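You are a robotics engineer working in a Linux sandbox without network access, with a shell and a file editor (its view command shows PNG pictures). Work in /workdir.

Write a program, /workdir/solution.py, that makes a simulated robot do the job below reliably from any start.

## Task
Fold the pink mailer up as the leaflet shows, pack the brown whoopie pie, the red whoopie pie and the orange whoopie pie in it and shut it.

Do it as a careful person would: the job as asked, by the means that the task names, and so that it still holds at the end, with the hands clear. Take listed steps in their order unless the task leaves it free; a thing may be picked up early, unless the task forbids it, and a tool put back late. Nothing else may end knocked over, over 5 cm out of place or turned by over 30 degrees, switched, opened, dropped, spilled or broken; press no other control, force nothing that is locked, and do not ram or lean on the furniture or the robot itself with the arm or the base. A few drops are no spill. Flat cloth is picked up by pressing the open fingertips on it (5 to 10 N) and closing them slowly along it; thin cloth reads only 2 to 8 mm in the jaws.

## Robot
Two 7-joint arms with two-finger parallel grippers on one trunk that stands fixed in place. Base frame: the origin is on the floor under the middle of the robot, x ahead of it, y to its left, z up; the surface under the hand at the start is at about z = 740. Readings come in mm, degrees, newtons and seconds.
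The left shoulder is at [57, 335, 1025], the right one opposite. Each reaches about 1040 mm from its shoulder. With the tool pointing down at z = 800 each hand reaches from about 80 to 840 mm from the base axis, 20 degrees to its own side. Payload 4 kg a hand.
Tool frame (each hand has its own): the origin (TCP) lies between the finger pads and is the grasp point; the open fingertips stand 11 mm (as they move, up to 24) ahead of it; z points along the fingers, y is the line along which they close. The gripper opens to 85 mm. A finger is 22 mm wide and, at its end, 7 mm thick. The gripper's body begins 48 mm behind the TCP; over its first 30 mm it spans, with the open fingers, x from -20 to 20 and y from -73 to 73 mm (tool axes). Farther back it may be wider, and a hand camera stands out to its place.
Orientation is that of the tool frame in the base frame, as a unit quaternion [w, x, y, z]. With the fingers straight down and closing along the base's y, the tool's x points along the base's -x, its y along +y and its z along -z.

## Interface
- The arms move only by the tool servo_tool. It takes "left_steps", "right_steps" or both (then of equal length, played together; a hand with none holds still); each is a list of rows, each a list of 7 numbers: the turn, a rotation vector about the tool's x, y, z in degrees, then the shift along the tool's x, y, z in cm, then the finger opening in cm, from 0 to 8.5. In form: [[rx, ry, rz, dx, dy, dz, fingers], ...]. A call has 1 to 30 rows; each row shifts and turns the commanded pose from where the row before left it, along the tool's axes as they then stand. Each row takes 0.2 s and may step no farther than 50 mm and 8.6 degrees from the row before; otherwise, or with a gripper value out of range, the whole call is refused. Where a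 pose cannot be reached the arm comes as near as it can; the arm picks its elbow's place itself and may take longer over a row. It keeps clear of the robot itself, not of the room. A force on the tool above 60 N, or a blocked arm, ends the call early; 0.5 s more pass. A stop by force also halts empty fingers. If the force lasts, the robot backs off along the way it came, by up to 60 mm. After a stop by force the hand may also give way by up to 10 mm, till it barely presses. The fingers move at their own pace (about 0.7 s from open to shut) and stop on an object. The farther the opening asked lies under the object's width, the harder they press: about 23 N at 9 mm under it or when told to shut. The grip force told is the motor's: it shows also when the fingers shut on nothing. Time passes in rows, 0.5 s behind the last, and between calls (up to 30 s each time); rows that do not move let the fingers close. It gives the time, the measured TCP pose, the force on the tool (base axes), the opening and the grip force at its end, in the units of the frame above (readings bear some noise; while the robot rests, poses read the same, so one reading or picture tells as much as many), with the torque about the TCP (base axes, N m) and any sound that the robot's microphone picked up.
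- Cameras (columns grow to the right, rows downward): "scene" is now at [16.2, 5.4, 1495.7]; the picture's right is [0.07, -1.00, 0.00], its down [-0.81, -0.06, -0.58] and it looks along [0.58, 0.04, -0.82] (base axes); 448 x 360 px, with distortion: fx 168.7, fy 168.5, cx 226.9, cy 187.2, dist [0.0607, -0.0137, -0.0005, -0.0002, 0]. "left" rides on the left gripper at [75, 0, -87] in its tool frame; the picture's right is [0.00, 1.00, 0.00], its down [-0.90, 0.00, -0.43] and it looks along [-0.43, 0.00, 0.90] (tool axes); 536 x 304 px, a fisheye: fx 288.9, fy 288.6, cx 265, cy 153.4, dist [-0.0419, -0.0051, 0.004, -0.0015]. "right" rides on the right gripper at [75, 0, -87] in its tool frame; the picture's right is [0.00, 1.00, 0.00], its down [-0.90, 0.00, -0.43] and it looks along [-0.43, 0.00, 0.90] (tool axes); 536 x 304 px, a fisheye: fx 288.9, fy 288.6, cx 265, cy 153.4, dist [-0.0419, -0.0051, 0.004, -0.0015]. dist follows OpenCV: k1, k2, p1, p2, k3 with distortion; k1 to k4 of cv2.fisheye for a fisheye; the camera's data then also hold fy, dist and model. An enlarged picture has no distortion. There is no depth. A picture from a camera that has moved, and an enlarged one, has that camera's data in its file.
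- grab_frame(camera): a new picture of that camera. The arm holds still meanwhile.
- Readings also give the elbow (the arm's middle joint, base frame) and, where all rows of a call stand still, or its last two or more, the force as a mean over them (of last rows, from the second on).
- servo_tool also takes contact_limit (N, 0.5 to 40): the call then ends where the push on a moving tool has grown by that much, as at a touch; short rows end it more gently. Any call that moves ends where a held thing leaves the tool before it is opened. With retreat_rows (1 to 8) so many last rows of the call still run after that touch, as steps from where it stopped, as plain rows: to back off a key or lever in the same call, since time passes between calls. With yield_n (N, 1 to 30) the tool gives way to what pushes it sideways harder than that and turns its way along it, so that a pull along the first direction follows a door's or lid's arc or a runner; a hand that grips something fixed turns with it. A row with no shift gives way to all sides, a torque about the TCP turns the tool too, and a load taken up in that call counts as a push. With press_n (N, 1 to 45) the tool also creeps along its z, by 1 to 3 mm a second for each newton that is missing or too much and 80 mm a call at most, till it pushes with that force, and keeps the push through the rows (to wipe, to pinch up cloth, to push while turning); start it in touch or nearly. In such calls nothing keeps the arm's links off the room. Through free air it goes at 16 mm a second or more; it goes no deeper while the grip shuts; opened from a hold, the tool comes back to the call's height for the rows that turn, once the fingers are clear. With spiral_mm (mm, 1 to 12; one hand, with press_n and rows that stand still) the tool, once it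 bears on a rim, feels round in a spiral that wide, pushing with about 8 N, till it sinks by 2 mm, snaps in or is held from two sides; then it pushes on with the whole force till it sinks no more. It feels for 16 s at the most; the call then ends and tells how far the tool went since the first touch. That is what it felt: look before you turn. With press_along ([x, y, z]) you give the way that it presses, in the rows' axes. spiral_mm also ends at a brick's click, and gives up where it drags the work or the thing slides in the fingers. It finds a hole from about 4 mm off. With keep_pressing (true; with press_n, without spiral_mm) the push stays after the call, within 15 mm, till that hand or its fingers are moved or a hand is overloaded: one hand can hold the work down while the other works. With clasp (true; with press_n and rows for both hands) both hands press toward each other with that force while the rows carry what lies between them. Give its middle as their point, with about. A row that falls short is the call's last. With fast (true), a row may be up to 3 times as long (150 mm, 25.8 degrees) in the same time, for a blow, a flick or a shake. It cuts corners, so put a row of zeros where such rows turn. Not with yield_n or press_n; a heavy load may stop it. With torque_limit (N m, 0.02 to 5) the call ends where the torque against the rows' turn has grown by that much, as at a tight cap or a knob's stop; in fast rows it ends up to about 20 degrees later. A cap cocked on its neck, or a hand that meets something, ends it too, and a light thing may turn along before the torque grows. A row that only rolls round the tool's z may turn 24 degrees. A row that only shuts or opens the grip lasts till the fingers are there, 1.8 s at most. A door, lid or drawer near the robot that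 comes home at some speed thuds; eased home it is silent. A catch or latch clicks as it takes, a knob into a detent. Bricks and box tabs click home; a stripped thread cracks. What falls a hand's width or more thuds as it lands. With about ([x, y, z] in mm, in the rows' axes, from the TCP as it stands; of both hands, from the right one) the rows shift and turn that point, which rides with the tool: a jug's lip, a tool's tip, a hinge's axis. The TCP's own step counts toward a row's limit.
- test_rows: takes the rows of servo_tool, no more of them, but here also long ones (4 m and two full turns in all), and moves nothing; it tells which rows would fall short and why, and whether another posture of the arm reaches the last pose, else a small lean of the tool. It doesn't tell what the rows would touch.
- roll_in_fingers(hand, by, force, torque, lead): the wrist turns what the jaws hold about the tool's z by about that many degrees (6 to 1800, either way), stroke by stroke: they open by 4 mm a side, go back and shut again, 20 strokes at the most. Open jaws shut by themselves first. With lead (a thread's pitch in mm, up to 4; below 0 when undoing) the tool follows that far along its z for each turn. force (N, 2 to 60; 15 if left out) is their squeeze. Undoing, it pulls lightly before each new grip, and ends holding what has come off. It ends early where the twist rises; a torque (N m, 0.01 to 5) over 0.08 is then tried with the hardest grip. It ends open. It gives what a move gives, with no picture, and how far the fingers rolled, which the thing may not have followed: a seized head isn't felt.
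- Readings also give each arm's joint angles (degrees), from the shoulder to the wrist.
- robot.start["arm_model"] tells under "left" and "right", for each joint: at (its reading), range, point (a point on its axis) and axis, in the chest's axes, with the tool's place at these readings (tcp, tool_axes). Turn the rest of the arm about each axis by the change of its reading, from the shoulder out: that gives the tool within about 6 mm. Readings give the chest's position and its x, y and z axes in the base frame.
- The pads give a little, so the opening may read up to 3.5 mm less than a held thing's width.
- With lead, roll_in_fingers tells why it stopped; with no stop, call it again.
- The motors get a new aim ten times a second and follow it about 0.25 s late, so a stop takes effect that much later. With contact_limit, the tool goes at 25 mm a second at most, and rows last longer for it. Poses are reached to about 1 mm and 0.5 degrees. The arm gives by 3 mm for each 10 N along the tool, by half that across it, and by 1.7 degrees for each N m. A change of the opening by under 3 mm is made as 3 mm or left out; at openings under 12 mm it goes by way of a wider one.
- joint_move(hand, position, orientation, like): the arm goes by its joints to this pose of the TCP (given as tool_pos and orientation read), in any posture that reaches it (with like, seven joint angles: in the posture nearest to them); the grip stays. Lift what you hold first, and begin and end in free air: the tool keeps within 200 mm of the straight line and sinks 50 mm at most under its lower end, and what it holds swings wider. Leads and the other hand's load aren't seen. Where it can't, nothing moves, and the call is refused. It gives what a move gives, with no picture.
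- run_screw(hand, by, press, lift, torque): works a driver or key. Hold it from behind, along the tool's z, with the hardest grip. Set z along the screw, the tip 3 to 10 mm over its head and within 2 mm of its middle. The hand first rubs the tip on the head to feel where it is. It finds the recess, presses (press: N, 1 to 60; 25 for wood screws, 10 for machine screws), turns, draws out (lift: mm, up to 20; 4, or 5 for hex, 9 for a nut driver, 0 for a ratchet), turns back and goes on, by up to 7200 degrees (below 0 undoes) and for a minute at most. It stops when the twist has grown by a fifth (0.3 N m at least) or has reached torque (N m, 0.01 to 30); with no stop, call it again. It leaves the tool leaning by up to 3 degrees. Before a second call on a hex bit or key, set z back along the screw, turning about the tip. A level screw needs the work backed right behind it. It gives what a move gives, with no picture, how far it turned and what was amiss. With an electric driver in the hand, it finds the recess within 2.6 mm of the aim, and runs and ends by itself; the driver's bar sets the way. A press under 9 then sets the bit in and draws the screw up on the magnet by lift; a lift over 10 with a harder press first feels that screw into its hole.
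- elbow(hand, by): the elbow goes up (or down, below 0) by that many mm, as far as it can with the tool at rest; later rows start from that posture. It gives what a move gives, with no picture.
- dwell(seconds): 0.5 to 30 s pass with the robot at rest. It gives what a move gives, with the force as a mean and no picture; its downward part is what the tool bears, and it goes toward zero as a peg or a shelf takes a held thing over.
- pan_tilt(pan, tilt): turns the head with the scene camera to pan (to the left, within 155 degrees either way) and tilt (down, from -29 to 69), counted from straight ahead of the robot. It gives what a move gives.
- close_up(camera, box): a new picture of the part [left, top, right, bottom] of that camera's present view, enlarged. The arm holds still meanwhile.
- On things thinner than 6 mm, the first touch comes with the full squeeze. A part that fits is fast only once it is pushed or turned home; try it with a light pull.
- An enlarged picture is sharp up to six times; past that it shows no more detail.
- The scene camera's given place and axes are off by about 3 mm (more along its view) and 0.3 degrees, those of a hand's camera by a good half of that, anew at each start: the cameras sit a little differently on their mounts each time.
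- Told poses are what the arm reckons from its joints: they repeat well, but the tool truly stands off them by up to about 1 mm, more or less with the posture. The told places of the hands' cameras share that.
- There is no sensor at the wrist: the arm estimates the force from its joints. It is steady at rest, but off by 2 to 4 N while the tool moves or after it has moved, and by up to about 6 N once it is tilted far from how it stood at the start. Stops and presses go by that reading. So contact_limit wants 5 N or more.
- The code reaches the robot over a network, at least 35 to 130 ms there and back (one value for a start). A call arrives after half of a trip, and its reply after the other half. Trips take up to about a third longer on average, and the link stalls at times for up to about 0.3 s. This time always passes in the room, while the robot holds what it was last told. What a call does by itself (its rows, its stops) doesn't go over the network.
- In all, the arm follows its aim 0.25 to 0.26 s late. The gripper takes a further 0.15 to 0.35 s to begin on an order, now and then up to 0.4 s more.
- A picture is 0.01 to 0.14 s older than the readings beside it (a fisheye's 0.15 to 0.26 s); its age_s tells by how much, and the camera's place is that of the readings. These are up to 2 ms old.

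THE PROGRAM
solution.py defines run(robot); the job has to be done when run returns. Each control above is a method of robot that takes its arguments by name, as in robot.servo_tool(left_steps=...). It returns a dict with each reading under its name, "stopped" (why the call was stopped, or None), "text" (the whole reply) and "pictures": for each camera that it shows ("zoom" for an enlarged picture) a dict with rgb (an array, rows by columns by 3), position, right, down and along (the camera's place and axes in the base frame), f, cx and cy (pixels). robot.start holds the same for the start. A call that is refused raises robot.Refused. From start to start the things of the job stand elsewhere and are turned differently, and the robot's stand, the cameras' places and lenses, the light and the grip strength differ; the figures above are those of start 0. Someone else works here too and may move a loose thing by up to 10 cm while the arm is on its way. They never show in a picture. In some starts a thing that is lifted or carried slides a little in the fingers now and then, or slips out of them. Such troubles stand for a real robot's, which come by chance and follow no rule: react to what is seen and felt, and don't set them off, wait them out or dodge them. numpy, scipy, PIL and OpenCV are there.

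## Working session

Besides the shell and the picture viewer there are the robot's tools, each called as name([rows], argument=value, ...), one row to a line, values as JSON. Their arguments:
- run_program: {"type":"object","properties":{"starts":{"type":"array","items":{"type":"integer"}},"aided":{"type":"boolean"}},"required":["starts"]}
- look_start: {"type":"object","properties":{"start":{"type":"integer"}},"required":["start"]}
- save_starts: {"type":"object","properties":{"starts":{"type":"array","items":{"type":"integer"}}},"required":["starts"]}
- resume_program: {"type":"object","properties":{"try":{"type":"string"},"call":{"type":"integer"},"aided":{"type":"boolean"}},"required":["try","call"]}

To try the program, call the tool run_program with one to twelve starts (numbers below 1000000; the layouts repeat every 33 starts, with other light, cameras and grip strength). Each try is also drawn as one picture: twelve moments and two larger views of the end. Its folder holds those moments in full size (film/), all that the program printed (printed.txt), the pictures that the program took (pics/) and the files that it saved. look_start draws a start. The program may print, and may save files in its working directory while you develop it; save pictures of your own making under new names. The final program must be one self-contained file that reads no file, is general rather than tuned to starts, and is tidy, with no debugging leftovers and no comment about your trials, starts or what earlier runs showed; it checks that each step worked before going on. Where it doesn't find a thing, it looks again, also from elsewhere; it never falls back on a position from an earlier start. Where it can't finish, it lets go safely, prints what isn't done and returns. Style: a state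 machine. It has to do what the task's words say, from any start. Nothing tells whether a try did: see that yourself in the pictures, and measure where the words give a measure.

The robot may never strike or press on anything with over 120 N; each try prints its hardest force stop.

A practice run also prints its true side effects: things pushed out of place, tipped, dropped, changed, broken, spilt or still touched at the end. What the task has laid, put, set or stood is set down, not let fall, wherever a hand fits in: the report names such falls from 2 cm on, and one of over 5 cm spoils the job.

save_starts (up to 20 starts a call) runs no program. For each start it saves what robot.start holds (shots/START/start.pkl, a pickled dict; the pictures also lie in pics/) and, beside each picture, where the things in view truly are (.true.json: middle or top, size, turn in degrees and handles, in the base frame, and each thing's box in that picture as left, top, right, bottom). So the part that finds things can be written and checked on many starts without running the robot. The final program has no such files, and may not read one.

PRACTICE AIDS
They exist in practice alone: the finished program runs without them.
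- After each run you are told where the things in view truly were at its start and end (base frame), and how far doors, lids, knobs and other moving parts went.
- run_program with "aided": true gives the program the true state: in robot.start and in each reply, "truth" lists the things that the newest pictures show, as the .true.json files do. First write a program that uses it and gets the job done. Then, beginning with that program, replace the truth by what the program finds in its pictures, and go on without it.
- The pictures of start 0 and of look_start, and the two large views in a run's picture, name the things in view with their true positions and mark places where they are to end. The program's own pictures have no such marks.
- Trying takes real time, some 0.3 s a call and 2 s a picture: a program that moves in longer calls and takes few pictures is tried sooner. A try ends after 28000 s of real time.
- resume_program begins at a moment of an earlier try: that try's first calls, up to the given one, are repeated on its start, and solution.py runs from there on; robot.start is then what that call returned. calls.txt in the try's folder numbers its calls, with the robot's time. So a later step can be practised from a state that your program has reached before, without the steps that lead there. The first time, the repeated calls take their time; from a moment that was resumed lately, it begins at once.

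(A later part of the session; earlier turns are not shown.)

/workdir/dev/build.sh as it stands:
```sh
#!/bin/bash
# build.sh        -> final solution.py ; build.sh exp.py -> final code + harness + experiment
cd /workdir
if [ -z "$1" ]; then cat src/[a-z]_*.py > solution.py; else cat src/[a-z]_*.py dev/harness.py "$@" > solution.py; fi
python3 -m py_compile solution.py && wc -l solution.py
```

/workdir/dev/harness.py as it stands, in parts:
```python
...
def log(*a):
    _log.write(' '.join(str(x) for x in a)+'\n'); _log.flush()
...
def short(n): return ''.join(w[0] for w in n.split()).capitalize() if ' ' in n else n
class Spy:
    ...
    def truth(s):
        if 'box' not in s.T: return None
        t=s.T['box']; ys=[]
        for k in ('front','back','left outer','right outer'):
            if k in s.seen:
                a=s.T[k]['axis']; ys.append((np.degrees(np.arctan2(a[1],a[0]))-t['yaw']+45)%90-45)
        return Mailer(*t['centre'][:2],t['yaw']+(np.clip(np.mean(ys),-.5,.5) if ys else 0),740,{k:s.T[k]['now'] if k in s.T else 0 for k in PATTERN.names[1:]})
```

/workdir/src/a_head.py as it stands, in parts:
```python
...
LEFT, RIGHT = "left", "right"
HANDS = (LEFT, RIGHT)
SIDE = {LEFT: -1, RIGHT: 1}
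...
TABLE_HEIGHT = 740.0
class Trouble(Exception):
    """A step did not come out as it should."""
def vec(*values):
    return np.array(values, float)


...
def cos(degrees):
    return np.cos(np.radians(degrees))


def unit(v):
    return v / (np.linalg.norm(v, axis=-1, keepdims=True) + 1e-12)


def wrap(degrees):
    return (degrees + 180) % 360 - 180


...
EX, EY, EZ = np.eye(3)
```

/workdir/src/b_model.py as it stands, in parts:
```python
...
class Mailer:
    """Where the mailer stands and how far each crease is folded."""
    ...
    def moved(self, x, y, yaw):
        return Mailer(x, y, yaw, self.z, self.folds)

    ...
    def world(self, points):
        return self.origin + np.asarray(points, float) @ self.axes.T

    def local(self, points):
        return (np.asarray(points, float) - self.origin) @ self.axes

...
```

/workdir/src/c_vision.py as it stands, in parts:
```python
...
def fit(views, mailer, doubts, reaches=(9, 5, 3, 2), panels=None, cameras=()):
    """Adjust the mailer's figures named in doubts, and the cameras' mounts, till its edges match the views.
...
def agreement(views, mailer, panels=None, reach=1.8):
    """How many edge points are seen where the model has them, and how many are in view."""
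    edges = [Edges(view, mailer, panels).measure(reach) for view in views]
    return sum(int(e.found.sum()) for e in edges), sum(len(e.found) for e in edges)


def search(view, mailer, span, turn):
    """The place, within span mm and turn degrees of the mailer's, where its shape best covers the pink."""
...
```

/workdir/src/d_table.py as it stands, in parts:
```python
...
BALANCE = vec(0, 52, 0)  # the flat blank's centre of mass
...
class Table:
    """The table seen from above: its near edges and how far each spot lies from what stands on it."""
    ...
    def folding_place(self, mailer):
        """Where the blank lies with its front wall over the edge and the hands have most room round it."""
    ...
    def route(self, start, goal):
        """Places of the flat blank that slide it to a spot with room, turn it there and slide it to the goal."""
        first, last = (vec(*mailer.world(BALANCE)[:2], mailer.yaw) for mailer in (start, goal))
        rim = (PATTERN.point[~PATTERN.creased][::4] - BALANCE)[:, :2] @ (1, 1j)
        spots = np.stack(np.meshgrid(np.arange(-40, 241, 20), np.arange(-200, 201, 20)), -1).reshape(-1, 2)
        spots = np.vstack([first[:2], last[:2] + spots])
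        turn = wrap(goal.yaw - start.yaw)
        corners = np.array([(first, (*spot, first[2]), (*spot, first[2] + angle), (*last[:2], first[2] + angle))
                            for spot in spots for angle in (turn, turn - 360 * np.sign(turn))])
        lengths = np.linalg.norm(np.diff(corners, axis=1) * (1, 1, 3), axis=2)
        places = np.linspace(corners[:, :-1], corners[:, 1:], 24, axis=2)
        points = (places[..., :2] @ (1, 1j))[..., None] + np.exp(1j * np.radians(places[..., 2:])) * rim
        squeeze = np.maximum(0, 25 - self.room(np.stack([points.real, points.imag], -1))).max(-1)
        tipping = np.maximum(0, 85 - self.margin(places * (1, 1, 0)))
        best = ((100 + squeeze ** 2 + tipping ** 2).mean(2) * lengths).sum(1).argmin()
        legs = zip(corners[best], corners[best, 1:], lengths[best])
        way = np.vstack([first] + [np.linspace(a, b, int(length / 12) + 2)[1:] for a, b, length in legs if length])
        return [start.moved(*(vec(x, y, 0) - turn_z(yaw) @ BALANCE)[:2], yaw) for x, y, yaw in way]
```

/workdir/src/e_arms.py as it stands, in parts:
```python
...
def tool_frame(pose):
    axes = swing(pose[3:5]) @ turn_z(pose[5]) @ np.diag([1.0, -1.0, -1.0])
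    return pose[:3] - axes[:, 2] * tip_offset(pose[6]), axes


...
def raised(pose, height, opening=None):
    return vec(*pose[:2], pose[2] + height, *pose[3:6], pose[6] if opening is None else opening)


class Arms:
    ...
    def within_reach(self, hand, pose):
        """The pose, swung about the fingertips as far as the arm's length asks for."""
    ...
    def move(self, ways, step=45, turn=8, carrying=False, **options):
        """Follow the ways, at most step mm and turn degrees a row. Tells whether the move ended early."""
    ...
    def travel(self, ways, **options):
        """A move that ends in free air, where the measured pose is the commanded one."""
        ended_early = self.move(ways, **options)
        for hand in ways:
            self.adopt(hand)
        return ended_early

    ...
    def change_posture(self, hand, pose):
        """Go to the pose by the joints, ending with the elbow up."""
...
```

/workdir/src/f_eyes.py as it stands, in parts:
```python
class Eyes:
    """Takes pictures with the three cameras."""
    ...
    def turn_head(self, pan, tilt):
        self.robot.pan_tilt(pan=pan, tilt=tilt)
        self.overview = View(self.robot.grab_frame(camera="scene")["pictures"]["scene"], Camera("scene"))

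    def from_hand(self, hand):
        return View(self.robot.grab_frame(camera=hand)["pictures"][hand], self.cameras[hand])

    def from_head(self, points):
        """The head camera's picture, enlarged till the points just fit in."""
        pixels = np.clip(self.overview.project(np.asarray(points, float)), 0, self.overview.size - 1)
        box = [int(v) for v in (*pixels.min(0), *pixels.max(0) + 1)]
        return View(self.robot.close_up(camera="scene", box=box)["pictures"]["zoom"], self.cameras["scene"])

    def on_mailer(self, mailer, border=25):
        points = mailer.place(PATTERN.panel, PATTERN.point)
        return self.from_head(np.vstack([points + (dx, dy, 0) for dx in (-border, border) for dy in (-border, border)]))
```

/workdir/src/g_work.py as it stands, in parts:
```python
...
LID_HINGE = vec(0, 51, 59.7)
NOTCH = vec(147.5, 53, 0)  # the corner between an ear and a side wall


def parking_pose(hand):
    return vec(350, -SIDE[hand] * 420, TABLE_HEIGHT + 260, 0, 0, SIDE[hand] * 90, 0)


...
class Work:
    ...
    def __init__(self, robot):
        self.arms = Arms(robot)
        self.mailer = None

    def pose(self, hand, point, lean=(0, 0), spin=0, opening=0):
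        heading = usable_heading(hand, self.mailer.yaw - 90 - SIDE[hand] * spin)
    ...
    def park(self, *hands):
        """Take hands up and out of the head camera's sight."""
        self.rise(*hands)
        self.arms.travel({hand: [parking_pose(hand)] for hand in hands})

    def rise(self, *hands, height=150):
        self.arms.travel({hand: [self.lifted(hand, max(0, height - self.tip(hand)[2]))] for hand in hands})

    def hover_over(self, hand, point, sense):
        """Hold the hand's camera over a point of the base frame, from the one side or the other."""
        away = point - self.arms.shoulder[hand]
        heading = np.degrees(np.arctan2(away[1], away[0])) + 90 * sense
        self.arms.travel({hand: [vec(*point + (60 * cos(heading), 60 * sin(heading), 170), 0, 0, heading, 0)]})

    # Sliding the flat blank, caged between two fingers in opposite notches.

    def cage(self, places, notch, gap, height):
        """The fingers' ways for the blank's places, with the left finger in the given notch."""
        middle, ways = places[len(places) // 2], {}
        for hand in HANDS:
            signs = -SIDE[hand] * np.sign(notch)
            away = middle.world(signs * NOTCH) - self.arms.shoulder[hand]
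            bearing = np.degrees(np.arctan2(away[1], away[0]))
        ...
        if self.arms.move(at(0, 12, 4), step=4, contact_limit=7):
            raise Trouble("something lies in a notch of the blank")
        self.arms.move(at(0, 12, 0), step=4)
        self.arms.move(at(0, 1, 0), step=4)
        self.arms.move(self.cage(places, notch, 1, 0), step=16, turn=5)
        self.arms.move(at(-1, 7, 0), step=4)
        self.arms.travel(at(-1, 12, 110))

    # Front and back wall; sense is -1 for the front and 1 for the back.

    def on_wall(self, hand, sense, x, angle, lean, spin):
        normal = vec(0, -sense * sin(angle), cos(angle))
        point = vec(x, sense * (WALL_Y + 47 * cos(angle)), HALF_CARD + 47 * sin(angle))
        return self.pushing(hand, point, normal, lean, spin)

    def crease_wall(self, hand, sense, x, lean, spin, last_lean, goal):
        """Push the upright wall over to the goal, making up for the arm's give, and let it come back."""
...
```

run_program(starts=[7,16,5,32], aided=true)

```text
start 7: the program ran to its end; ended at 102 s after 60 calls; force stops 0; side effects: none; picture: runs/057_start7/film.png
truly, at the start (base frame, mm): pink mailer middle [498.0, -91.0, 742.0], turned -53.0 degrees; brown whoopie pie middle [430.0, 139.0, 769.0], turned 6.0 degrees; pink mailer inside top [501.0, -88.0, 743.0], turned -53.0 degrees; red whoopie pie middle [509.0, 168.0, 768.0], turned 21.0 degrees; orange whoopie pie middle [587.0, 198.0, 767.0], turned 35.0 degrees; pink mailer right front ear middle [508.0, -236.0, 742.0], turned to -0.0 degrees (shut 90.0, open 0.0); pink mailer right outer wall middle [577.0, -197.0, 742.0], turned to 0.0 degrees (shut 90.0, open 0.0); pink mailer front wall middle [434.0, -139.0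, 742.0], turned to -0.0 degrees (shut 90.0, open 0.0); pink mailer right wall top middle [597.0, -223.0, 742.0], turned to -0.0 degrees (shut 90.0, open 0.0); pink mailer right inner wall middle [615.0, -248.0, 742.0], turned to -0.0 degrees (shut 90.0, open 0.0); serving board middle [509.0, 168.0, 747.0], turned 21.0 degrees; pink mailer right back ear middle [635.0, -142.0, 742.0], turned to -0.0 degrees (shut 90.0, open 0.0); pink mailer back wall middle [563.0, -43.0, 742.0], turned to 0.1 degrees (shut 90.0, open 0.0); pink mailer left lid wing middle [559.0, 95.0, 742.0], turned to 0.0 degrees (shut 90.0, open 0.0); pink mailer left front ear middle [362.0, -40.0, 742.0], turned to -0.0 degrees (shut 90.0, open 0.0); pink mailer right lid wing middle [694.0, -86.0, 742.0], turned to 0.0 degrees (shut 90.0, open 0.0)
truly, at the end (base frame, mm): pink mailer middle [394.0, -233.0, 742.0], turned -89.0 degrees; brown whoopie pie middle [437.0, 128.0, 766.0], turned 10.0 degrees; pink mailer inside top [398.0, -233.0, 743.0], turned -89.0 degrees; red whoopie pie middle [513.0, 162.0, 766.0], turned 24.0 degrees; orange whoopie pie middle [590.0, 196.0, 766.0], turned 38.0 degrees; pink mailer right inner wall middle [396.0, -429.0, 742.0], turned to 0.0 degrees (shut 90.0, open 0.0); pink mailer right wall top middle [396.0, -397.0, 742.0], turned to -0.0 degrees (shut 90.0, open 0.0); pink mailer right outer wall middle [396.0, -365.0, 742.0], turned to 0.0 degrees (shut 90.0, open 0.0); pink mailer right front ear middle [316.0, -356.0, 742.0], turned to 0.0 degrees (shut 90.0, open 0.0); pink mailer right back ear middle [474.0, -354.0, 742.0], turned to 0.0 degrees (shut 90.0, open 0.0); pink mailer front wall middle [313.0, -234.0, 742.0], turned to 0.9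 degrees (shut 90.0, open 0.0); pink mailer right lid wing middle [555.0, -344.0, 742.0], turned to 0.0 degrees (shut 90.0, open 0.0); pink mailer back wall middle [474.0, -232.0, 742.0], turned to -0.4 degrees (shut 90.0, open 0.0); pink mailer lid middle [553.0, -230.0, 742.0], turned to 0.1 degrees (shut 90.0, open 0.0); serving board middle [513.0, 162.0, 745.0], turned 24.0 degrees; pink mailer left front ear middle [313.0, -111.0, 741.0], turned to -1.4 degrees (shut 90.0, open 0.0)
truly, parts that move: pink mailer right front ear turns from 90 (shut) to 0 (open) degrees: -0 at the start, -0 to -0 on the way, 0 at the end; pink mailer right outer wall turns from 90 (shut) to 0 (open) degrees: 0 at the start, 0 to 0 on the way, 0 at the end; pink mailer front wall turns from 90 (shut) to 0 (open) degrees: -0 at the start, -0 to 0.9 on the way, 0.9 at the end; pink mailer right wall top turns from 90 (shut) to 0 (open) degrees: -0 at the start, -0 to -0 on the way, -0 at the end; pink mailer right inner wall turns from 90 (shut) to 0 (open) degrees: -0 at the start, -0 to -0 on the way, 0 at the end; pink mailer right back ear turns from 90 (shut) to 0 (open) degrees: -0 at the start, -0 to -0 on the way, 0 at the end; pink mailer back wall turns from 90 (shut) to 0 (open) degrees: 0.1 at the start, -0.4 to 0.1 on the way, -0.4 at the end; pink mailer left lid wing turns from 90 (shut) to 0 (open) degrees: 0 at the start, 0 to 0 on the way, 0 at the end

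start 16: the program ran to its end; ended at 106 s after 61 calls; force stops 0; side effects: none; picture: runs/057_start16/film.png
truly, at the start (base frame, mm): pink mailer middle [519.0, -119.0, 742.0], turned 57.0 degrees; brown whoopie pie middle [525.0, 230.0, 766.0], turned 3.0 degrees; pink mailer inside top [515.0, -117.0, 743.0], turned 57.0 degrees; red whoopie pie middle [605.0, 255.0, 766.0], turned 17.0 degrees; orange whoopie pie middle [686.0, 280.0, 766.0], turned 31.0 degrees; pink mailer left back ear middle [386.0, -179.0, 742.0], turned to 0.0 degrees (shut 90.0, open 0.0); pink mailer back wall middle [450.0, -75.0, 742.0], turned to -0.1 degrees (shut 90.0, open 0.0); pink mailer left outer wall middle [447.0, -230.0, 742.0], turned to 0.0 degrees (shut 90.0, open 0.0); pink mailer left wall top middle [430.0, -258.0, 742.0], turned to -0.0 degrees (shut 90.0, open 0.0); pink mailer left lid wing middle [323.0, -128.0, 742.0], turned to -0.0 degrees (shut 90.0, open 0.0); pink mailer lid middle [384.0, -33.0, 742.0], turned to -0.0 degrees (shut 90.0, open 0.0); serving board middle [605.0, 255.0, 745.0], turned 17.0 degrees; pink mailer left inner wall middle [413.0, -284.0, 742.0], turned to -0.0 degrees (shut 90.0, open 0.0); pink mailer left front ear middle [519.0, -264.0, 742.0], turned to 0.0 degrees (shut 90.0, open 0.0); pink mailer front wall middle [586.0, -162.0, 742.0], turned to -0.0 degrees (shut 90.0, open 0.0); pink mailer right back ear middle [518.0, 27.0, 742.0], turned to -0.0 degrees (shut 90.0, open 0.0)
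truly, at the end (base frame, mm): pink mailer middle [495.0, -185.0, 742.0], turned -32.0 degrees; brown whoopie pie middle [525.0, 230.0, 766.0], turned 3.0 degrees; pink mailer inside top [497.0, -182.0, 743.0], turned -32.0 degrees; red whoopie pie middle [605.0, 255.0, 766.0], turned 17.0 degrees; orange whoopie pie middle [686.0, 280.0, 766.0], turned 31.0 degrees; pink mailer front wall middle [452.0, -253.0, 742.0], turned to -0.3 degrees (shut 90.0, open 0.0); pink mailer right front ear middle [556.0, -318.0, 742.0], turned to 0.1 degrees (shut 90.0, open 0.0); pink mailer left front ear middle [350.0, -187.0, 742.0], turned to 0.1 degrees (shut 90.0, open 0.0); serving board middle [605.0, 255.0, 745.0], turned 17.0 degrees; pink mailer right outer wall middle [607.0, -256.0, 742.0], turned to 0.0 degrees (shut 90.0, open 0.0); pink mailer left outer wall middle [383.0, -114.0, 742.0], turned to 0.1 degrees (shut 90.0, open 0.0); berry cream round middle [671.0, 428.0, 750.0], turned 90.0 degrees; pink mailer right wall top middle [635.0, -274.0, 742.0], turned to 0.3 degrees (shut 90.0, open 0.0); pink mailer left wall top middle [356.0, -97.0, 742.0], turned to -0.2 degrees (shut 90.0, open 0.0); vanilla cream round middle [672.0, 512.0, 750.0], turned 90.0 degrees; pink mailer right inner wall middle [661.0, -291.0, 742.0], turned to 0.1 degrees (shut 90.0, open 0.0)
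truly, parts that move: pink mailer left back ear turns from 90 (shut) to 0 (open) degrees: 0 at the start, 0 to 0.1 on the way, 0 at the end; pink mailer back wall turns from 90 (shut) to 0 (open) degrees: -0.1 at the start, -0.1 to 0.1 on the way, 0.1 at the end; pink mailer left outer wall turns from 90 (shut) to 0 (open) degrees: 0 at the start, -4.2 to 0.2 on the way, 0.1 at the end; pink mailer left wall top turns from 90 (shut) to 0 (open) degrees: -0 at the start, -0.2 to -0 on the way, -0.2 at the end; pink mailer left lid wing turns from 90 (shut) to 0 (open) degrees: -0 at the start, -0 to -0 on the way, -0 at the end; pink mailer lid turns from 90 (shut) to 0 (open) degrees: -0 at the start, -0 to -0 on the way, 0 at the end; pink mailer left inner wall turns from 90 (shut) to 0 (open) degrees: -0 at the start, -0.2 to -0 on the way, -0.2 at the end; pink mailer left front ear turns from 90 (shut) to 0 (open) degrees: 0 at the start, 0 to 0.1 on the way, 0.1 at the end

start 5: the program ran to its end; ended at 148 s after 91 calls; force stops 0; side effects: none; picture: runs/057_start5/film.png
truly, at the start (base frame, mm): pink mailer middle [632.0, -125.0, 742.0], turned 175.0 degrees; brown whoopie pie middle [662.0, 218.0, 766.0], turned -132.0 degrees; pink mailer inside top [631.0, -129.0, 743.0], turned 175.0 degrees; red whoopie pie middle [622.0, 145.0, 766.0], turned -118.0 degrees; orange whoopie pie middle [581.0, 71.0, 766.0], turned -104.0 degrees; serving board middle [622.0, 145.0, 745.0], turned -118.0 degrees; pink mailer right inner wall middle [436.0, -108.0, 742.0], turned to -0.0 degrees (shut 90.0, open 0.0); pink mailer right wall top middle [467.0, -111.0, 742.0], turned to -0.0 degrees (shut 90.0, open 0.0); pink mailer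 right outer wall middle [500.0, -114.0, 742.0], turned to -0.0 degrees (shut 90.0, open 0.0); pink mailer right front ear middle [516.0, -36.0, 742.0], turned to -0.0 degrees (shut 90.0, open 0.0); pink mailer right back ear middle [503.0, -193.0, 742.0], turned to -0.0 degrees (shut 90.0, open 0.0); pink mailer right lid wing middle [506.0, -274.0, 742.0], turned to 0.0 degrees (shut 90.0, open 0.0); pink mailer front wall middle [638.0, -45.0, 742.0], turned to -0.0 degrees (shut 90.0, open 0.0); pink mailer back wall middle [625.0, -205.0, 742.0], turned to -0.0 degrees (shut 90.0, open 0.0); pink mailer lid middle [618.0, -284.0, 742.0], turned to -0.0 degrees (shut 90.0, open 0.0); berry cream round middle [771.0, 378.0, 750.0], turned 90.0 degrees
truly, at the end (base frame, mm): pink mailer middle [464.0, -340.0, 742.0], turned -102.0 degrees; brown whoopie pie middle [662.0, 218.0, 766.0], turned -132.0 degrees; pink mailer inside top [468.0, -341.0, 743.0], turned -102.0 degrees; red whoopie pie middle [622.0, 145.0, 766.0], turned -118.0 degrees; orange whoopie pie middle [581.0, 71.0, 766.0], turned -104.0 degrees; pink mailer right front ear middle [362.0, -444.0, 741.0], turned to 0.0 degrees (shut 90.0, open 0.0); pink mailer right outer wall middle [437.0, -470.0, 742.0], turned to 0.2 degrees (shut 90.0, open 0.0); pink mailer front wall middle [386.0, -323.0, 742.0], turned to 0.6 degrees (shut 90.0, open 0.0); pink mailer right wall top middle [431.0, -501.0, 742.0], turned to -0.1 degrees (shut 90.0, open 0.0); pink mailer right inner wall middle [424.0, -532.0, 742.0], turned to -0.0 degrees (shut 90.0, open 0.0); pink mailer right back ear middle [517.0, -476.0, 742.0], turned to 0.1 degrees (shut 90.0, open 0.0); pink mailer back wall middle [543.0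, -356.0, 742.0], turned to -0.5 degrees (shut 90.0, open 0.0); pink mailer left front ear middle [412.0, -204.0, 741.0], turned to -1.1 degrees (shut 90.0, open 0.0); pink mailer left outer wall middle [491.0, -210.0, 742.0], turned to -0.1 degrees (shut 90.0, open 0.0); pink mailer right lid wing middle [598.0, -483.0, 741.0], turned to -0.9 degrees (shut 90.0, open 0.0); pink mailer lid middle [620.0, -372.0, 742.0], turned to 0.3 degrees (shut 90.0, open 0.0)
truly, parts that move: pink mailer right inner wall turns from 90 (shut) to 0 (open) degrees: -0 at the start, -0 to -0 on the way, -0 at the end; pink mailer right wall top turns from 90 (shut) to 0 (open) degrees: -0 at the start, -0.1 to -0 on the way, -0.1 at the end; pink mailer right outer wall turns from 90 (shut) to 0 (open) degrees: -0 at the start, -2.9 to 0.4 on the way, 0.2 at the end; pink mailer right front ear turns from 90 (shut) to 0 (open) degrees: -0 at the start, -0 to -0 on the way, 0 at the end; pink mailer right back ear turns from 90 (shut) to 0 (open) degrees: -0 at the start, -0 to 0.1 on the way, 0.1 at the end; pink mailer right lid wing turns from 90 (shut) to 0 (open) degrees: 0 at the start, -8.5 to 0 on the way, -0.9 at the end; pink mailer front wall turns from 90 (shut) to 0 (open) degrees: -0 at the start, -0.4 to 1.3 on the way, 0.6 at the end; pink mailer back wall turns from 90 (shut) to 0 (open) degrees: -0 at the start, -1.9 to 0.1 on the way, -0.5 at the end

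start 32: the program ran to its end; ended at 85 s after 50 calls; force stops 0; side effects: none; picture: runs/057_start32/film.png
truly, at the start (base frame, mm): pink mailer middle [422.0, -79.0, 742.0], turned -88.0 degrees; brown whoopie pie middle [748.0, 186.0, 767.0], turned -156.0 degrees; pink mailer inside top [426.0, -79.0, 743.0], turned -88.0 degrees; red whoopie pie middle [682.0, 135.0, 768.0], turned -142.0 degrees; orange whoopie pie middle [615.0, 84.0, 769.0], turned -128.0 degrees; pink mailer right back ear middle [505.0, -199.0, 742.0], turned to -0.0 degrees (shut 90.0, open 0.0); pink mailer right outer wall middle [426.0, -212.0, 742.0], turned to 0.0 degrees (shut 90.0, open 0.0); pink mailer right wall top middle [427.0, -244.0, 742.0], turned to 0.0 degrees (shut 90.0, open 0.0); pink mailer right lid wing middle [585.0, -188.0, 742.0], turned to 0.0 degrees (shut 90.0, open 0.0); pink mailer right inner wall middle [427.0, -275.0, 742.0], turned to 0.0 degrees (shut 90.0, open 0.0); pink mailer left inner wall middle [417.0, 117.0, 742.0], turned to -0.0 degrees (shut 90.0, open 0.0); pink mailer back wall middle [503.0, -77.0, 742.0], turned to -0.0 degrees (shut 90.0, open 0.0); pink mailer left wall top middle [418.0, 86.0, 742.0], turned to -0.0 degrees (shut 90.0, open 0.0); pink mailer lid middle [582.0, -75.0, 742.0], turned to -0.0 degrees (shut 90.0, open 0.0); pink mailer right front ear middle [346.0, -204.0, 741.0], turned to 0.0 degrees (shut 90.0, open 0.0); pink mailer left back ear middle [498.0, 45.0, 742.0], turned to 0.0 degrees (shut 90.0, open 0.0)
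truly, at the end (base frame, mm): pink mailer middle [395.0, -274.0, 742.0], turned -89.0 degrees; brown whoopie pie middle [748.0, 183.0, 766.0], turned -154.0 degrees; pink mailer inside top [399.0, -274.0, 743.0], turned -89.0 degrees; red whoopie pie middle [684.0, 128.0, 766.0], turned -139.0 degrees; orange whoopie pie middle [620.0, 74.0, 766.0], turned -125.0 degrees; pink mailer right front ear middle [318.0, -398.0, 741.0], turned to 0.0 degrees (shut 90.0, open 0.0); pink mailer right outer wall middle [397.0, -407.0, 742.0], turned to -0.0 degrees (shut 90.0, open 0.0); pink mailer right wall top middle [397.0, -439.0, 742.0], turned to 0.0 degrees (shut 90.0, open 0.0); pink mailer right inner wall middle [398.0, -471.0, 742.0], turned to 0.0 degrees (shut 90.0, open 0.0); pink mailer right back ear middle [476.0, -396.0, 742.0], turned to 0.0 degrees (shut 90.0, open 0.0); pink mailer front wall middle [315.0, -275.0, 741.0], turned to -1.4 degrees (shut 90.0, open 0.0); pink mailer back wall middle [476.0, -273.0, 742.0], turned to -0.0 degrees (shut 90.0, open 0.0); pink mailer right lid wing middle [556.0, -386.0, 742.0], turned to 0.0 degrees (shut 90.0, open 0.0); pink mailer lid middle [555.0, -273.0, 742.0], turned to -0.0 degrees (shut 90.0, open 0.0); pink mailer left front ear middle [315.0, -153.0, 740.0], turned to -1.3 degrees (shut 90.0, open 0.0); pink mailer left outer wall middle [394.0, -142.0, 742.0], turned to 0.0 degrees (shut 90.0, open 0.0)
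truly, parts that move: pink mailer right back ear turns from 90 (shut) to 0 (open) degrees: -0 at the start, -0 to -0 on the way, 0 at the end; pink mailer right outer wall turns from 90 (shut) to 0 (open) degrees: 0 at the start, -0.1 to 0 on the way, -0 at the end; pink mailer right wall top turns from 90 (shut) to 0 (open) degrees: 0 at the start, 0 to 0 on the way, 0 at the end; pink mailer right lid wing turns from 90 (shut) to 0 (open) degrees: 0 at the start, 0 to 0 on the way, 0 at the end; pink mailer right inner wall turns from 90 (shut) to 0 (open) degrees: 0 at the start, 0 to 0 on the way, 0 at the end; pink mailer left inner wall turns from 90 (shut) to 0 (open) degrees: -0 at the start, -0 to -0 on the way, 0 at the end; pink mailer back wall turns from 90 (shut) to 0 (open) degrees: -0 at the start, -0 to -0 on the way, -0 at the end; pink mailer left wall top turns from 90 (shut) to 0 (open) degrees: -0 at the start, -0 to 0.5 on the way, 0.5 at the end
```

```bash
cd /workdir; for d in runs/057_*; do echo $d; cat $d/log.txt; tail -3 $d/printed.txt; done
```

```text
runs/057_start16
7 t10 found est 510.5 -115.9 57.3 err -8.5 3.1 0.0
14 t26 calib est 519.3 -118.2 57.5 err 0.3 0.8 0.2
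table (array([1., 0., 0.]), np.float64(345.5)) (array([0., 1., 0.]), np.int64(-398)) goal 397.5 -170 -90.0
route 45 16 [147.5  53.    0. ] to 473 -142 -2
24 t43 slid (229, 269) est 478.6 -161.3 4.3 err 0.6 0.7 -0.2
route 31 31 [-147.5   53.     0. ] to 398 -170 -90
35 t62 slid (13, 266) est 403.3 -171.8 -96.1 err -93.7 8.2 -60.8
route 4 4 [-147.5  -53.     0. ] to 398 -170 -90
45 t73 slid (3, 266) est 401.7 -173.7 -89.2 err -93.3 11.3 -56.7
60 t105 calib2 est 402.0 -171.9 -92.2 err -93.0 13.1 -59.7
scene [-2.7 -2.1 -1.2  3.7 -3.7 -0.2]
left [-1.8 -1.5 -0.3  0.8 -1.2  0.3]
right [-0.1 -0.2 -0.7  0.  -0.2 -0.2]
table (array([ 1., -0.,  0.]), np.float64(347.0)) (array([0., 1., 0.]), np.int64(-384))
runs/057_start32
7 t9 found est 418.0 -81.4 -88.9 err -4.0 -2.4 -0.6
14 t24 calib est 422.3 -79.2 -88.5 err 0.3 -0.2 -0.2
table (array([1., 0., 0.]), np.float64(344.0)) (array([0., 1., 0.]), np.int64(-450)) goal 396.0 -275 -90.0
route 20 20 [-147.5  -53.     0. ] to 396 -275 -90
24 t40 slid (183, 248) est 396.1 -228.0 -89.0 err 0.1 -0.0 -0.1
route 6 6 [-147.5  -53.     0. ] to 396 -275 -90
34 t51 slid (187, 267) est 395.1 -274.6 -89.4 err 0.1 -0.6 0.0
49 t84 calib2 est 394.9 -274.6 -89.2 err -0.1 -0.6 0.2
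scene [ 0.  -2.2 -2.   0.7 -2.7 -3.3]
left [ 0.5  1.4 -2.1  1.7 -2.  -2.3]
right [-0.7 -0.5 -0.9 -1.2 -0.  -2.3]
table (array([1., 0., 0.]), np.float64(344.0)) (array([-0.,  1.,  0.]), np.int64(-454))
moved brown whoopie pie [ 0. -3. -1.]
moved red whoopie pie [ 2. -7. -2.]
moved orange whoopie pie [  5. -10.  -3.]
runs/057_start5
7 t11 found est 629.9 -123.2 175.1 err -2.1 1.8 -0.3
14 t26 calib est 634.4 -124.3 175.1 err 2.4 0.7 -0.3
table (array([1., 0., 0.]), np.float64(447.5)) (array([0., 1., 0.]), np.int64(-442)) goal 499.5 -315 -90.0
route 39 17 [147.5 -53.    0. ] to 549 -263 183
24 t43 slid (8, 266) est 558.5 -263.4 180.2 err 0.5 -52.4 2.5
route 25 25 [-147.5  -53.     0. ] to 500 -315 270
35 t63 slid (18, 283) est 493.7 -310.2 263.4 err 43.7 -10.2 16.4
route 4 4 [-147.5  -53.     0. ] to 500 -315 270
45 t78 slid (20, 275) est 497.5 -312.5 267.2 err 49.5 -2.5 14.0
route 3 3 [-147.5  -53.     0. ] to 500 -315 270
55 t90 slid (23, 275) est 503.2 -317.4 267.3 err 48.2 -2.4 13.6
route 3 3 [-147.5  -53.     0. ] to 500 -315 270
65 t101 slid (14, 275) est 502.1 -319.6 267.4 err 44.1 9.4 11.3
route 3 3 [-147.5  -53.     0. ] to 500 -315 270
75 t113 slid (18, 275) est 496.8 -319.4 266.5 err 32.8 20.6 8.1
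90 t148 calib2 est 491.5 -317.6 265.9 err 27.5 22.4 7.4
scene [ 0.7 -0.  -1.4  0.2  1.4  0.1]
left [ 0.3  1.3 -0.  -1.   0.5  0.1]
right [ 0. -0.  0.  0.  0.  0.]
table (array([1., 0., 0.]), np.float64(444.5)) (array([0., 1., 0.]), np.int64(-450))
runs/057_start7
7 t11 found est 496.3 -98.2 -53.2 err -1.7 -7.2 -0.1
14 t27 calib est 498.9 -91.2 -53.2 err 0.9 -0.2 -0.1
table (array([1., 0., 0.]), np.float64(345.5)) (array([0., 1., 0.]), np.int64(-450)) goal 397.5 -240 -90.0
route 29 29 [-147.5  -53.     0. ] to 398 -240 -90
24 t46 slid (192, 266) est 392.0 -209.4 -87.0 err 1.0 -0.4 0.2
route 5 5 [-147.5  -53.     0. ] to 398 -240 -90
34 t56 slid (192, 267) est 391.7 -223.9 -88.5 err 0.7 -0.9 0.3
route 4 4 [-147.5  -53.     0. ] to 398 -240 -90
44 t67 slid (192, 267) est 394.9 -233.4 -89.1 err 0.9 -0.4 0.3
59 t101 calib2 est 394.1 -234.1 -88.9 err 0.1 -1.1 0.5
scene [-0.6 -0.2 -0.4  0.5 -3.7 -0.5]
left [-0.1 -0.6 -4.1  0.7 -0.2 -3.1]
right [-1.  -1.3 -0.  -0.7 -0.7 -2.1]
table (array([1., 0., 0.]), np.float64(345.5)) (array([-0.,  1.,  0.]), np.int64(-454))
moved brown whoopie pie [  7. -11.  -3.]
moved red whoopie pie [ 4. -6. -2.]
moved orange whoopie pie [ 3. -2. -1.]
moved serving board [ 4. -6. -2.]
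```

```bash
cd /workdir && python3 - <<'EOF'
p='src/g_work.py'; s=open(p).read()
a=s.index('    # Sliding the flat blank'); b=s.index('    # Front and back wall; sense')
s=s[:a]+'''    # Sliding the flat blank. A grip tells in which notch each hand's finger stands: opposite notches cage
    # the blank, and the two rear ones draw it squarely toward the robot.

    def cage(self, places, grip, gap, height=None):
        """The fingers' ways for the blank's places; without a height they feel along the table."""
        middle, ways = places[len(places) // 2], {}
        for hand, signs in grip.items():
            away = middle.world(signs * NOTCH) - self.arms.shoulder[hand]
            bearing = np.degrees(np.arctan2(away[1], away[0]))
            quarters = round(wrap(bearing - middle.yaw) / 90)
            heading = bearing + wrap(middle.yaw + 90 * quarters - bearing)
            point = signs * (NOTCH + ((6.5, 11, 0) if quarters % 2 else (11, 6.5, 0)) + gap)
            tips = np.array([place.world(point) for place in places])
            margin = self.table.margin(tips)
            level = np.where(np.diff(margin, append=margin[-1]) > 0.2, np.interp(margin, (-4, 4), (0.8, -1)), -1)
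            level -= np.interp(margin, (-38, -22), (12, 0))  # card droops beyond the table's edge
            tips[:, 2] += level if height is None else height
            poses = [self.arms.within_reach(hand, vec(*tip, 0, 0, heading + place.yaw - middle.yaw, 0))
                     for tip, place in zip(tips, places)]
            ways[hand] = [raised(pose, np.abs(tool_frame(pose)[1][2, :2]) @ (11, 6.5)) for pose in poses]
        return ways

    def choose_grip(self, route):
        """The cage that serves best, and the part of the route for which it serves."""
        def part(grip):
            crossed = [unit(place.axes @ (grip[LEFT] * NOTCH))[1] < cos(75) for place in route] + [True]
            return route[:crossed.index(True)]

        def worth(grip):
            places = part(grip)
            if len(places) < 2:
                return -np.inf
            poses = np.array(list(self.cage(places, grip, 0, 0).values()))
            room = self.table.room(route[0].world([1.15 * signs * NOTCH for signs in grip.values()])).min()
            overhang = (self.table.margin(poses[..., :3]) < 0).sum()
            return len(places) - 0.3 * overhang - 0.4 * np.abs(poses[..., 3:5]).max() - 4 * max(0, 22 - room)

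        best = max(CAGES, key=worth)
        return best, part(best)

    def over_notches(self, places, grip):
        self.rise(*HANDS, height=110)
        self.arms.travel({hand: way[:1] for hand, way in self.cage(places, grip, 12, 110).items()})

    def slide_blank(self, places, grip):
        def at(index, gap, height=None):
            return {hand: [way[index]] for hand, way in self.cage(places, grip, gap, height).items()}

        self.arms.move(at(0, 12, 22))
        if self.arms.move(at(0, 12, 5), step=4, contact_limit=7):
            raise Trouble("something lies in a notch of the blank")
        self.arms.move(at(0, 12, 1), step=4)
        self.arms.move(at(0, 5), step=3)
        self.arms.move(self.cage(places, grip, 0.7), step=10, turn=4)
        self.arms.move(at(-1, 7, 2), step=4)
        self.arms.travel(at(-1, 12, 110))

'''+s[b:]
s=s.replace('''an ear and a side wall
''','''an ear and a side wall
CAGES = [{LEFT: vec(x, y, 0), RIGHT: vec(-x, -y, 0)} for x in (-1, 1) for y in (-1, 1)]
REAR_NOTCHES = {LEFT: vec(-1, 1, 0), RIGHT: vec(1, 1, 0)}
''',1).replace('''        self.mailer = None
''','''        self.mailer = None
        self.table = None
''',1)
open(p,'w').write(s)
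p='src/d_table.py'; s=open(p).read()
s=s.replace('''        tipping = np.maximum(0, 85 - self.margin(places * (1, 1, 0)))
        best = ((100 + squeeze ** 2 + tipping ** 2).mean(2) * lengths).sum(1).argmin()
''','''        margin = self.margin(places * (1, 1, 0))
        risk = squeeze ** 2 + np.maximum(0, 85 - margin) ** 2 + np.maximum(0, 180 - margin)
        best = ((40 + risk).mean(2) * lengths).sum(1).argmin()
''').replace("int(length / 12)","int(length / 6)")
open(p,'w').write(s)
EOF
cat > src/h_job.py <<'EOF'


# ---------------------------------------------------------------------------------------------------
# The job
# ---------------------------------------------------------------------------------------------------

WORK_AREA = [(x, y, TABLE_HEIGHT) for x in (270, 1000) for y in (-560, 420)]
PLACE_DOUBTS = {"x": 8, "y": 8, "yaw": 3}


class Job(Work):
    def __init__(self, robot):
        super().__init__(robot)
        self.eyes = Eyes(robot)

    # Looking

    def match(self, views, guess, doubts):
        """The fitted mailer, and the share of its edges that the views bear out."""
        mailer, _ = fit(views, guess, doubts)
        found, shown = agreement(views, mailer)
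        return mailer, found / max(shown, 40)

    def look(self, *hands, **folds):
        """Measure the mailer's place anew. Tells how far it has moved."""
        before = self.mailer
        doubts = {**PLACE_DOUBTS, **folds}
        views = [self.eyes.on_mailer(before), *map(self.eyes.from_hand, hands)]
        mailer, share = self.match(views, before, doubts)
        if share < 0.4:
            views[0] = self.eyes.on_mailer(before, 150)
            other = self.match(views, search(views[0], before, 144, 66), doubts)
            mailer, share = max((mailer, share), other, key=lambda found: found[1])
        if share < 0.25:
            raise Trouble("the mailer is not to be seen")
        self.mailer = mailer
        return float(np.linalg.norm(mailer.world([NOTCH, -NOTCH]) - before.world([NOTCH, -NOTCH]), axis=1).max())

    def calibrate(self, hands):
        """Learn how the cameras sit on their mounts from views of the flat blank from opposite sides."""
        views = [self.eyes.on_mailer(self.mailer)]
        for hand in hands:
            for sense in (SIDE[hand], -SIDE[hand]):
                self.hover_over(hand, self.mailer.world(BALANCE) - SIDE[hand] * 90 * EY, sense)
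                views.append(self.eyes.from_hand(hand))
            self.park(hand)
        cameras = [self.eyes.cameras[name] for name in ("scene", *hands)]
        self.mailer, _ = fit(views, self.mailer, PLACE_DOUBTS, (12, 8, 5, 3, 2, 2), cameras=cameras)

    # The states

    def survey(self):
        for hand in HANDS:
            self.arms.change_posture(hand, parking_pose(hand))
        self.eyes.turn_head(-3, 54)
        view = self.eyes.from_head(WORK_AREA)
        rough = search(view, Mailer(560, -150, 0, TABLE_HEIGHT), 240, 180)
        self.mailer, share = self.match([view], rough, PLACE_DOUBTS)
        if share < 0.25:
            raise Trouble("the mailer is not to be seen")
        self.calibrate([RIGHT])
        self.table = Table(self.eyes.from_head(WORK_AREA), self.mailer)

    def lay_at_edge(self):
        goal = self.table.folding_place(self.mailer)
        for _ in range(10):
            x, y, _ = goal.local(self.mailer.origin)
            askew = abs(wrap(self.mailer.yaw - goal.yaw))
            if abs(x) < 12 and abs(y) < 5 and askew < 2.5:
                return
            if abs(x) < 12 + y and y > 3 * askew - 4 and askew < 10:
                steps = np.linspace(self.mailer.origin, goal.origin, int(np.hypot(x, y) / 6) + 2)
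                turns = np.linspace(wrap(self.mailer.yaw - goal.yaw), 0, len(steps))
                grip, places = REAR_NOTCHES, [goal.moved(*at[:2], goal.yaw + t) for at, t in zip(steps, turns)]
            else:
                staging = goal.moved(*goal.world((0, 35, 0))[:2], goal.yaw)
                grip, places = self.choose_grip(self.table.route(self.mailer, staging))
            self.over_notches(places, grip)
            if self.look() < 5:
                self.slide_blank(places, grip)
                self.mailer = places[-1]
                self.look()
        raise Trouble("the blank does not come to the table's edge")
EOF
cat >> dev/harness.py <<'EOF'
def state(m,keys=None): return ' '.join('%s=%.0f'%(short(k),v) for k,v in m.folds.items() if abs(v)>2)
def traced(r,J,names):
    def mk(name):
        f=getattr(J,name)
        def g(*a,**k):
            before=J.mailer
            try: out=f(*a,**k)
            finally:
                if name in ('look','calibrate','survey'):
                    t=r.truth(); m=J.mailer
                    log('  ',r.n,'t%.0f'%r.t,name,'was %.0f %.0f %.0f'%(before.x,before.y,before.yaw) if before else '','est %.1f %.1f %.1f'%(m.x,m.y,m.yaw),t and 'err %.1f %.1f %.1f'%(m.x-t.x,m.y-t.y,wrap(m.yaw-t.yaw)))
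                elif name=='slide_blank': log(r.n,name,len(a[0]),a[1][LEFT],a[1][RIGHT])
                else: log(r.n,'t%.0f'%r.t,name,[x for x in a if isinstance(x,(str,int,float))])
            return out
        setattr(J,name,g)
    for n in names: mk(n)
EOF
cat > dev/x2.py <<'EOF'
def run(robot):
    r=Spy(robot); J=Job(r); traced(r,J,['look','calibrate','slide_blank'])
    J.survey(); b0=dict(r.T); g=J.table.folding_place(J.mailer); log('table',J.table.front,J.table.right,'goal',g.x,g.y,g.yaw)
    J.lay_at_edge()
    J.park(*HANDS); J.calibrate(HANDS)
    v=J.eyes.from_head(WORK_AREA)
    for k in r.T:
        if ('pie' in k or 'board' in k) and k in b0:
            d=np.subtract(r.T[k]['centre'],b0[k]['centre'])
            if abs(d).max()>1: log('moved',k,d)
    pickle.dump(r.T,open('T.pkl','wb'))
EOF
dev/build.sh dev/x2.py
```

```text
1339 solution.py
```

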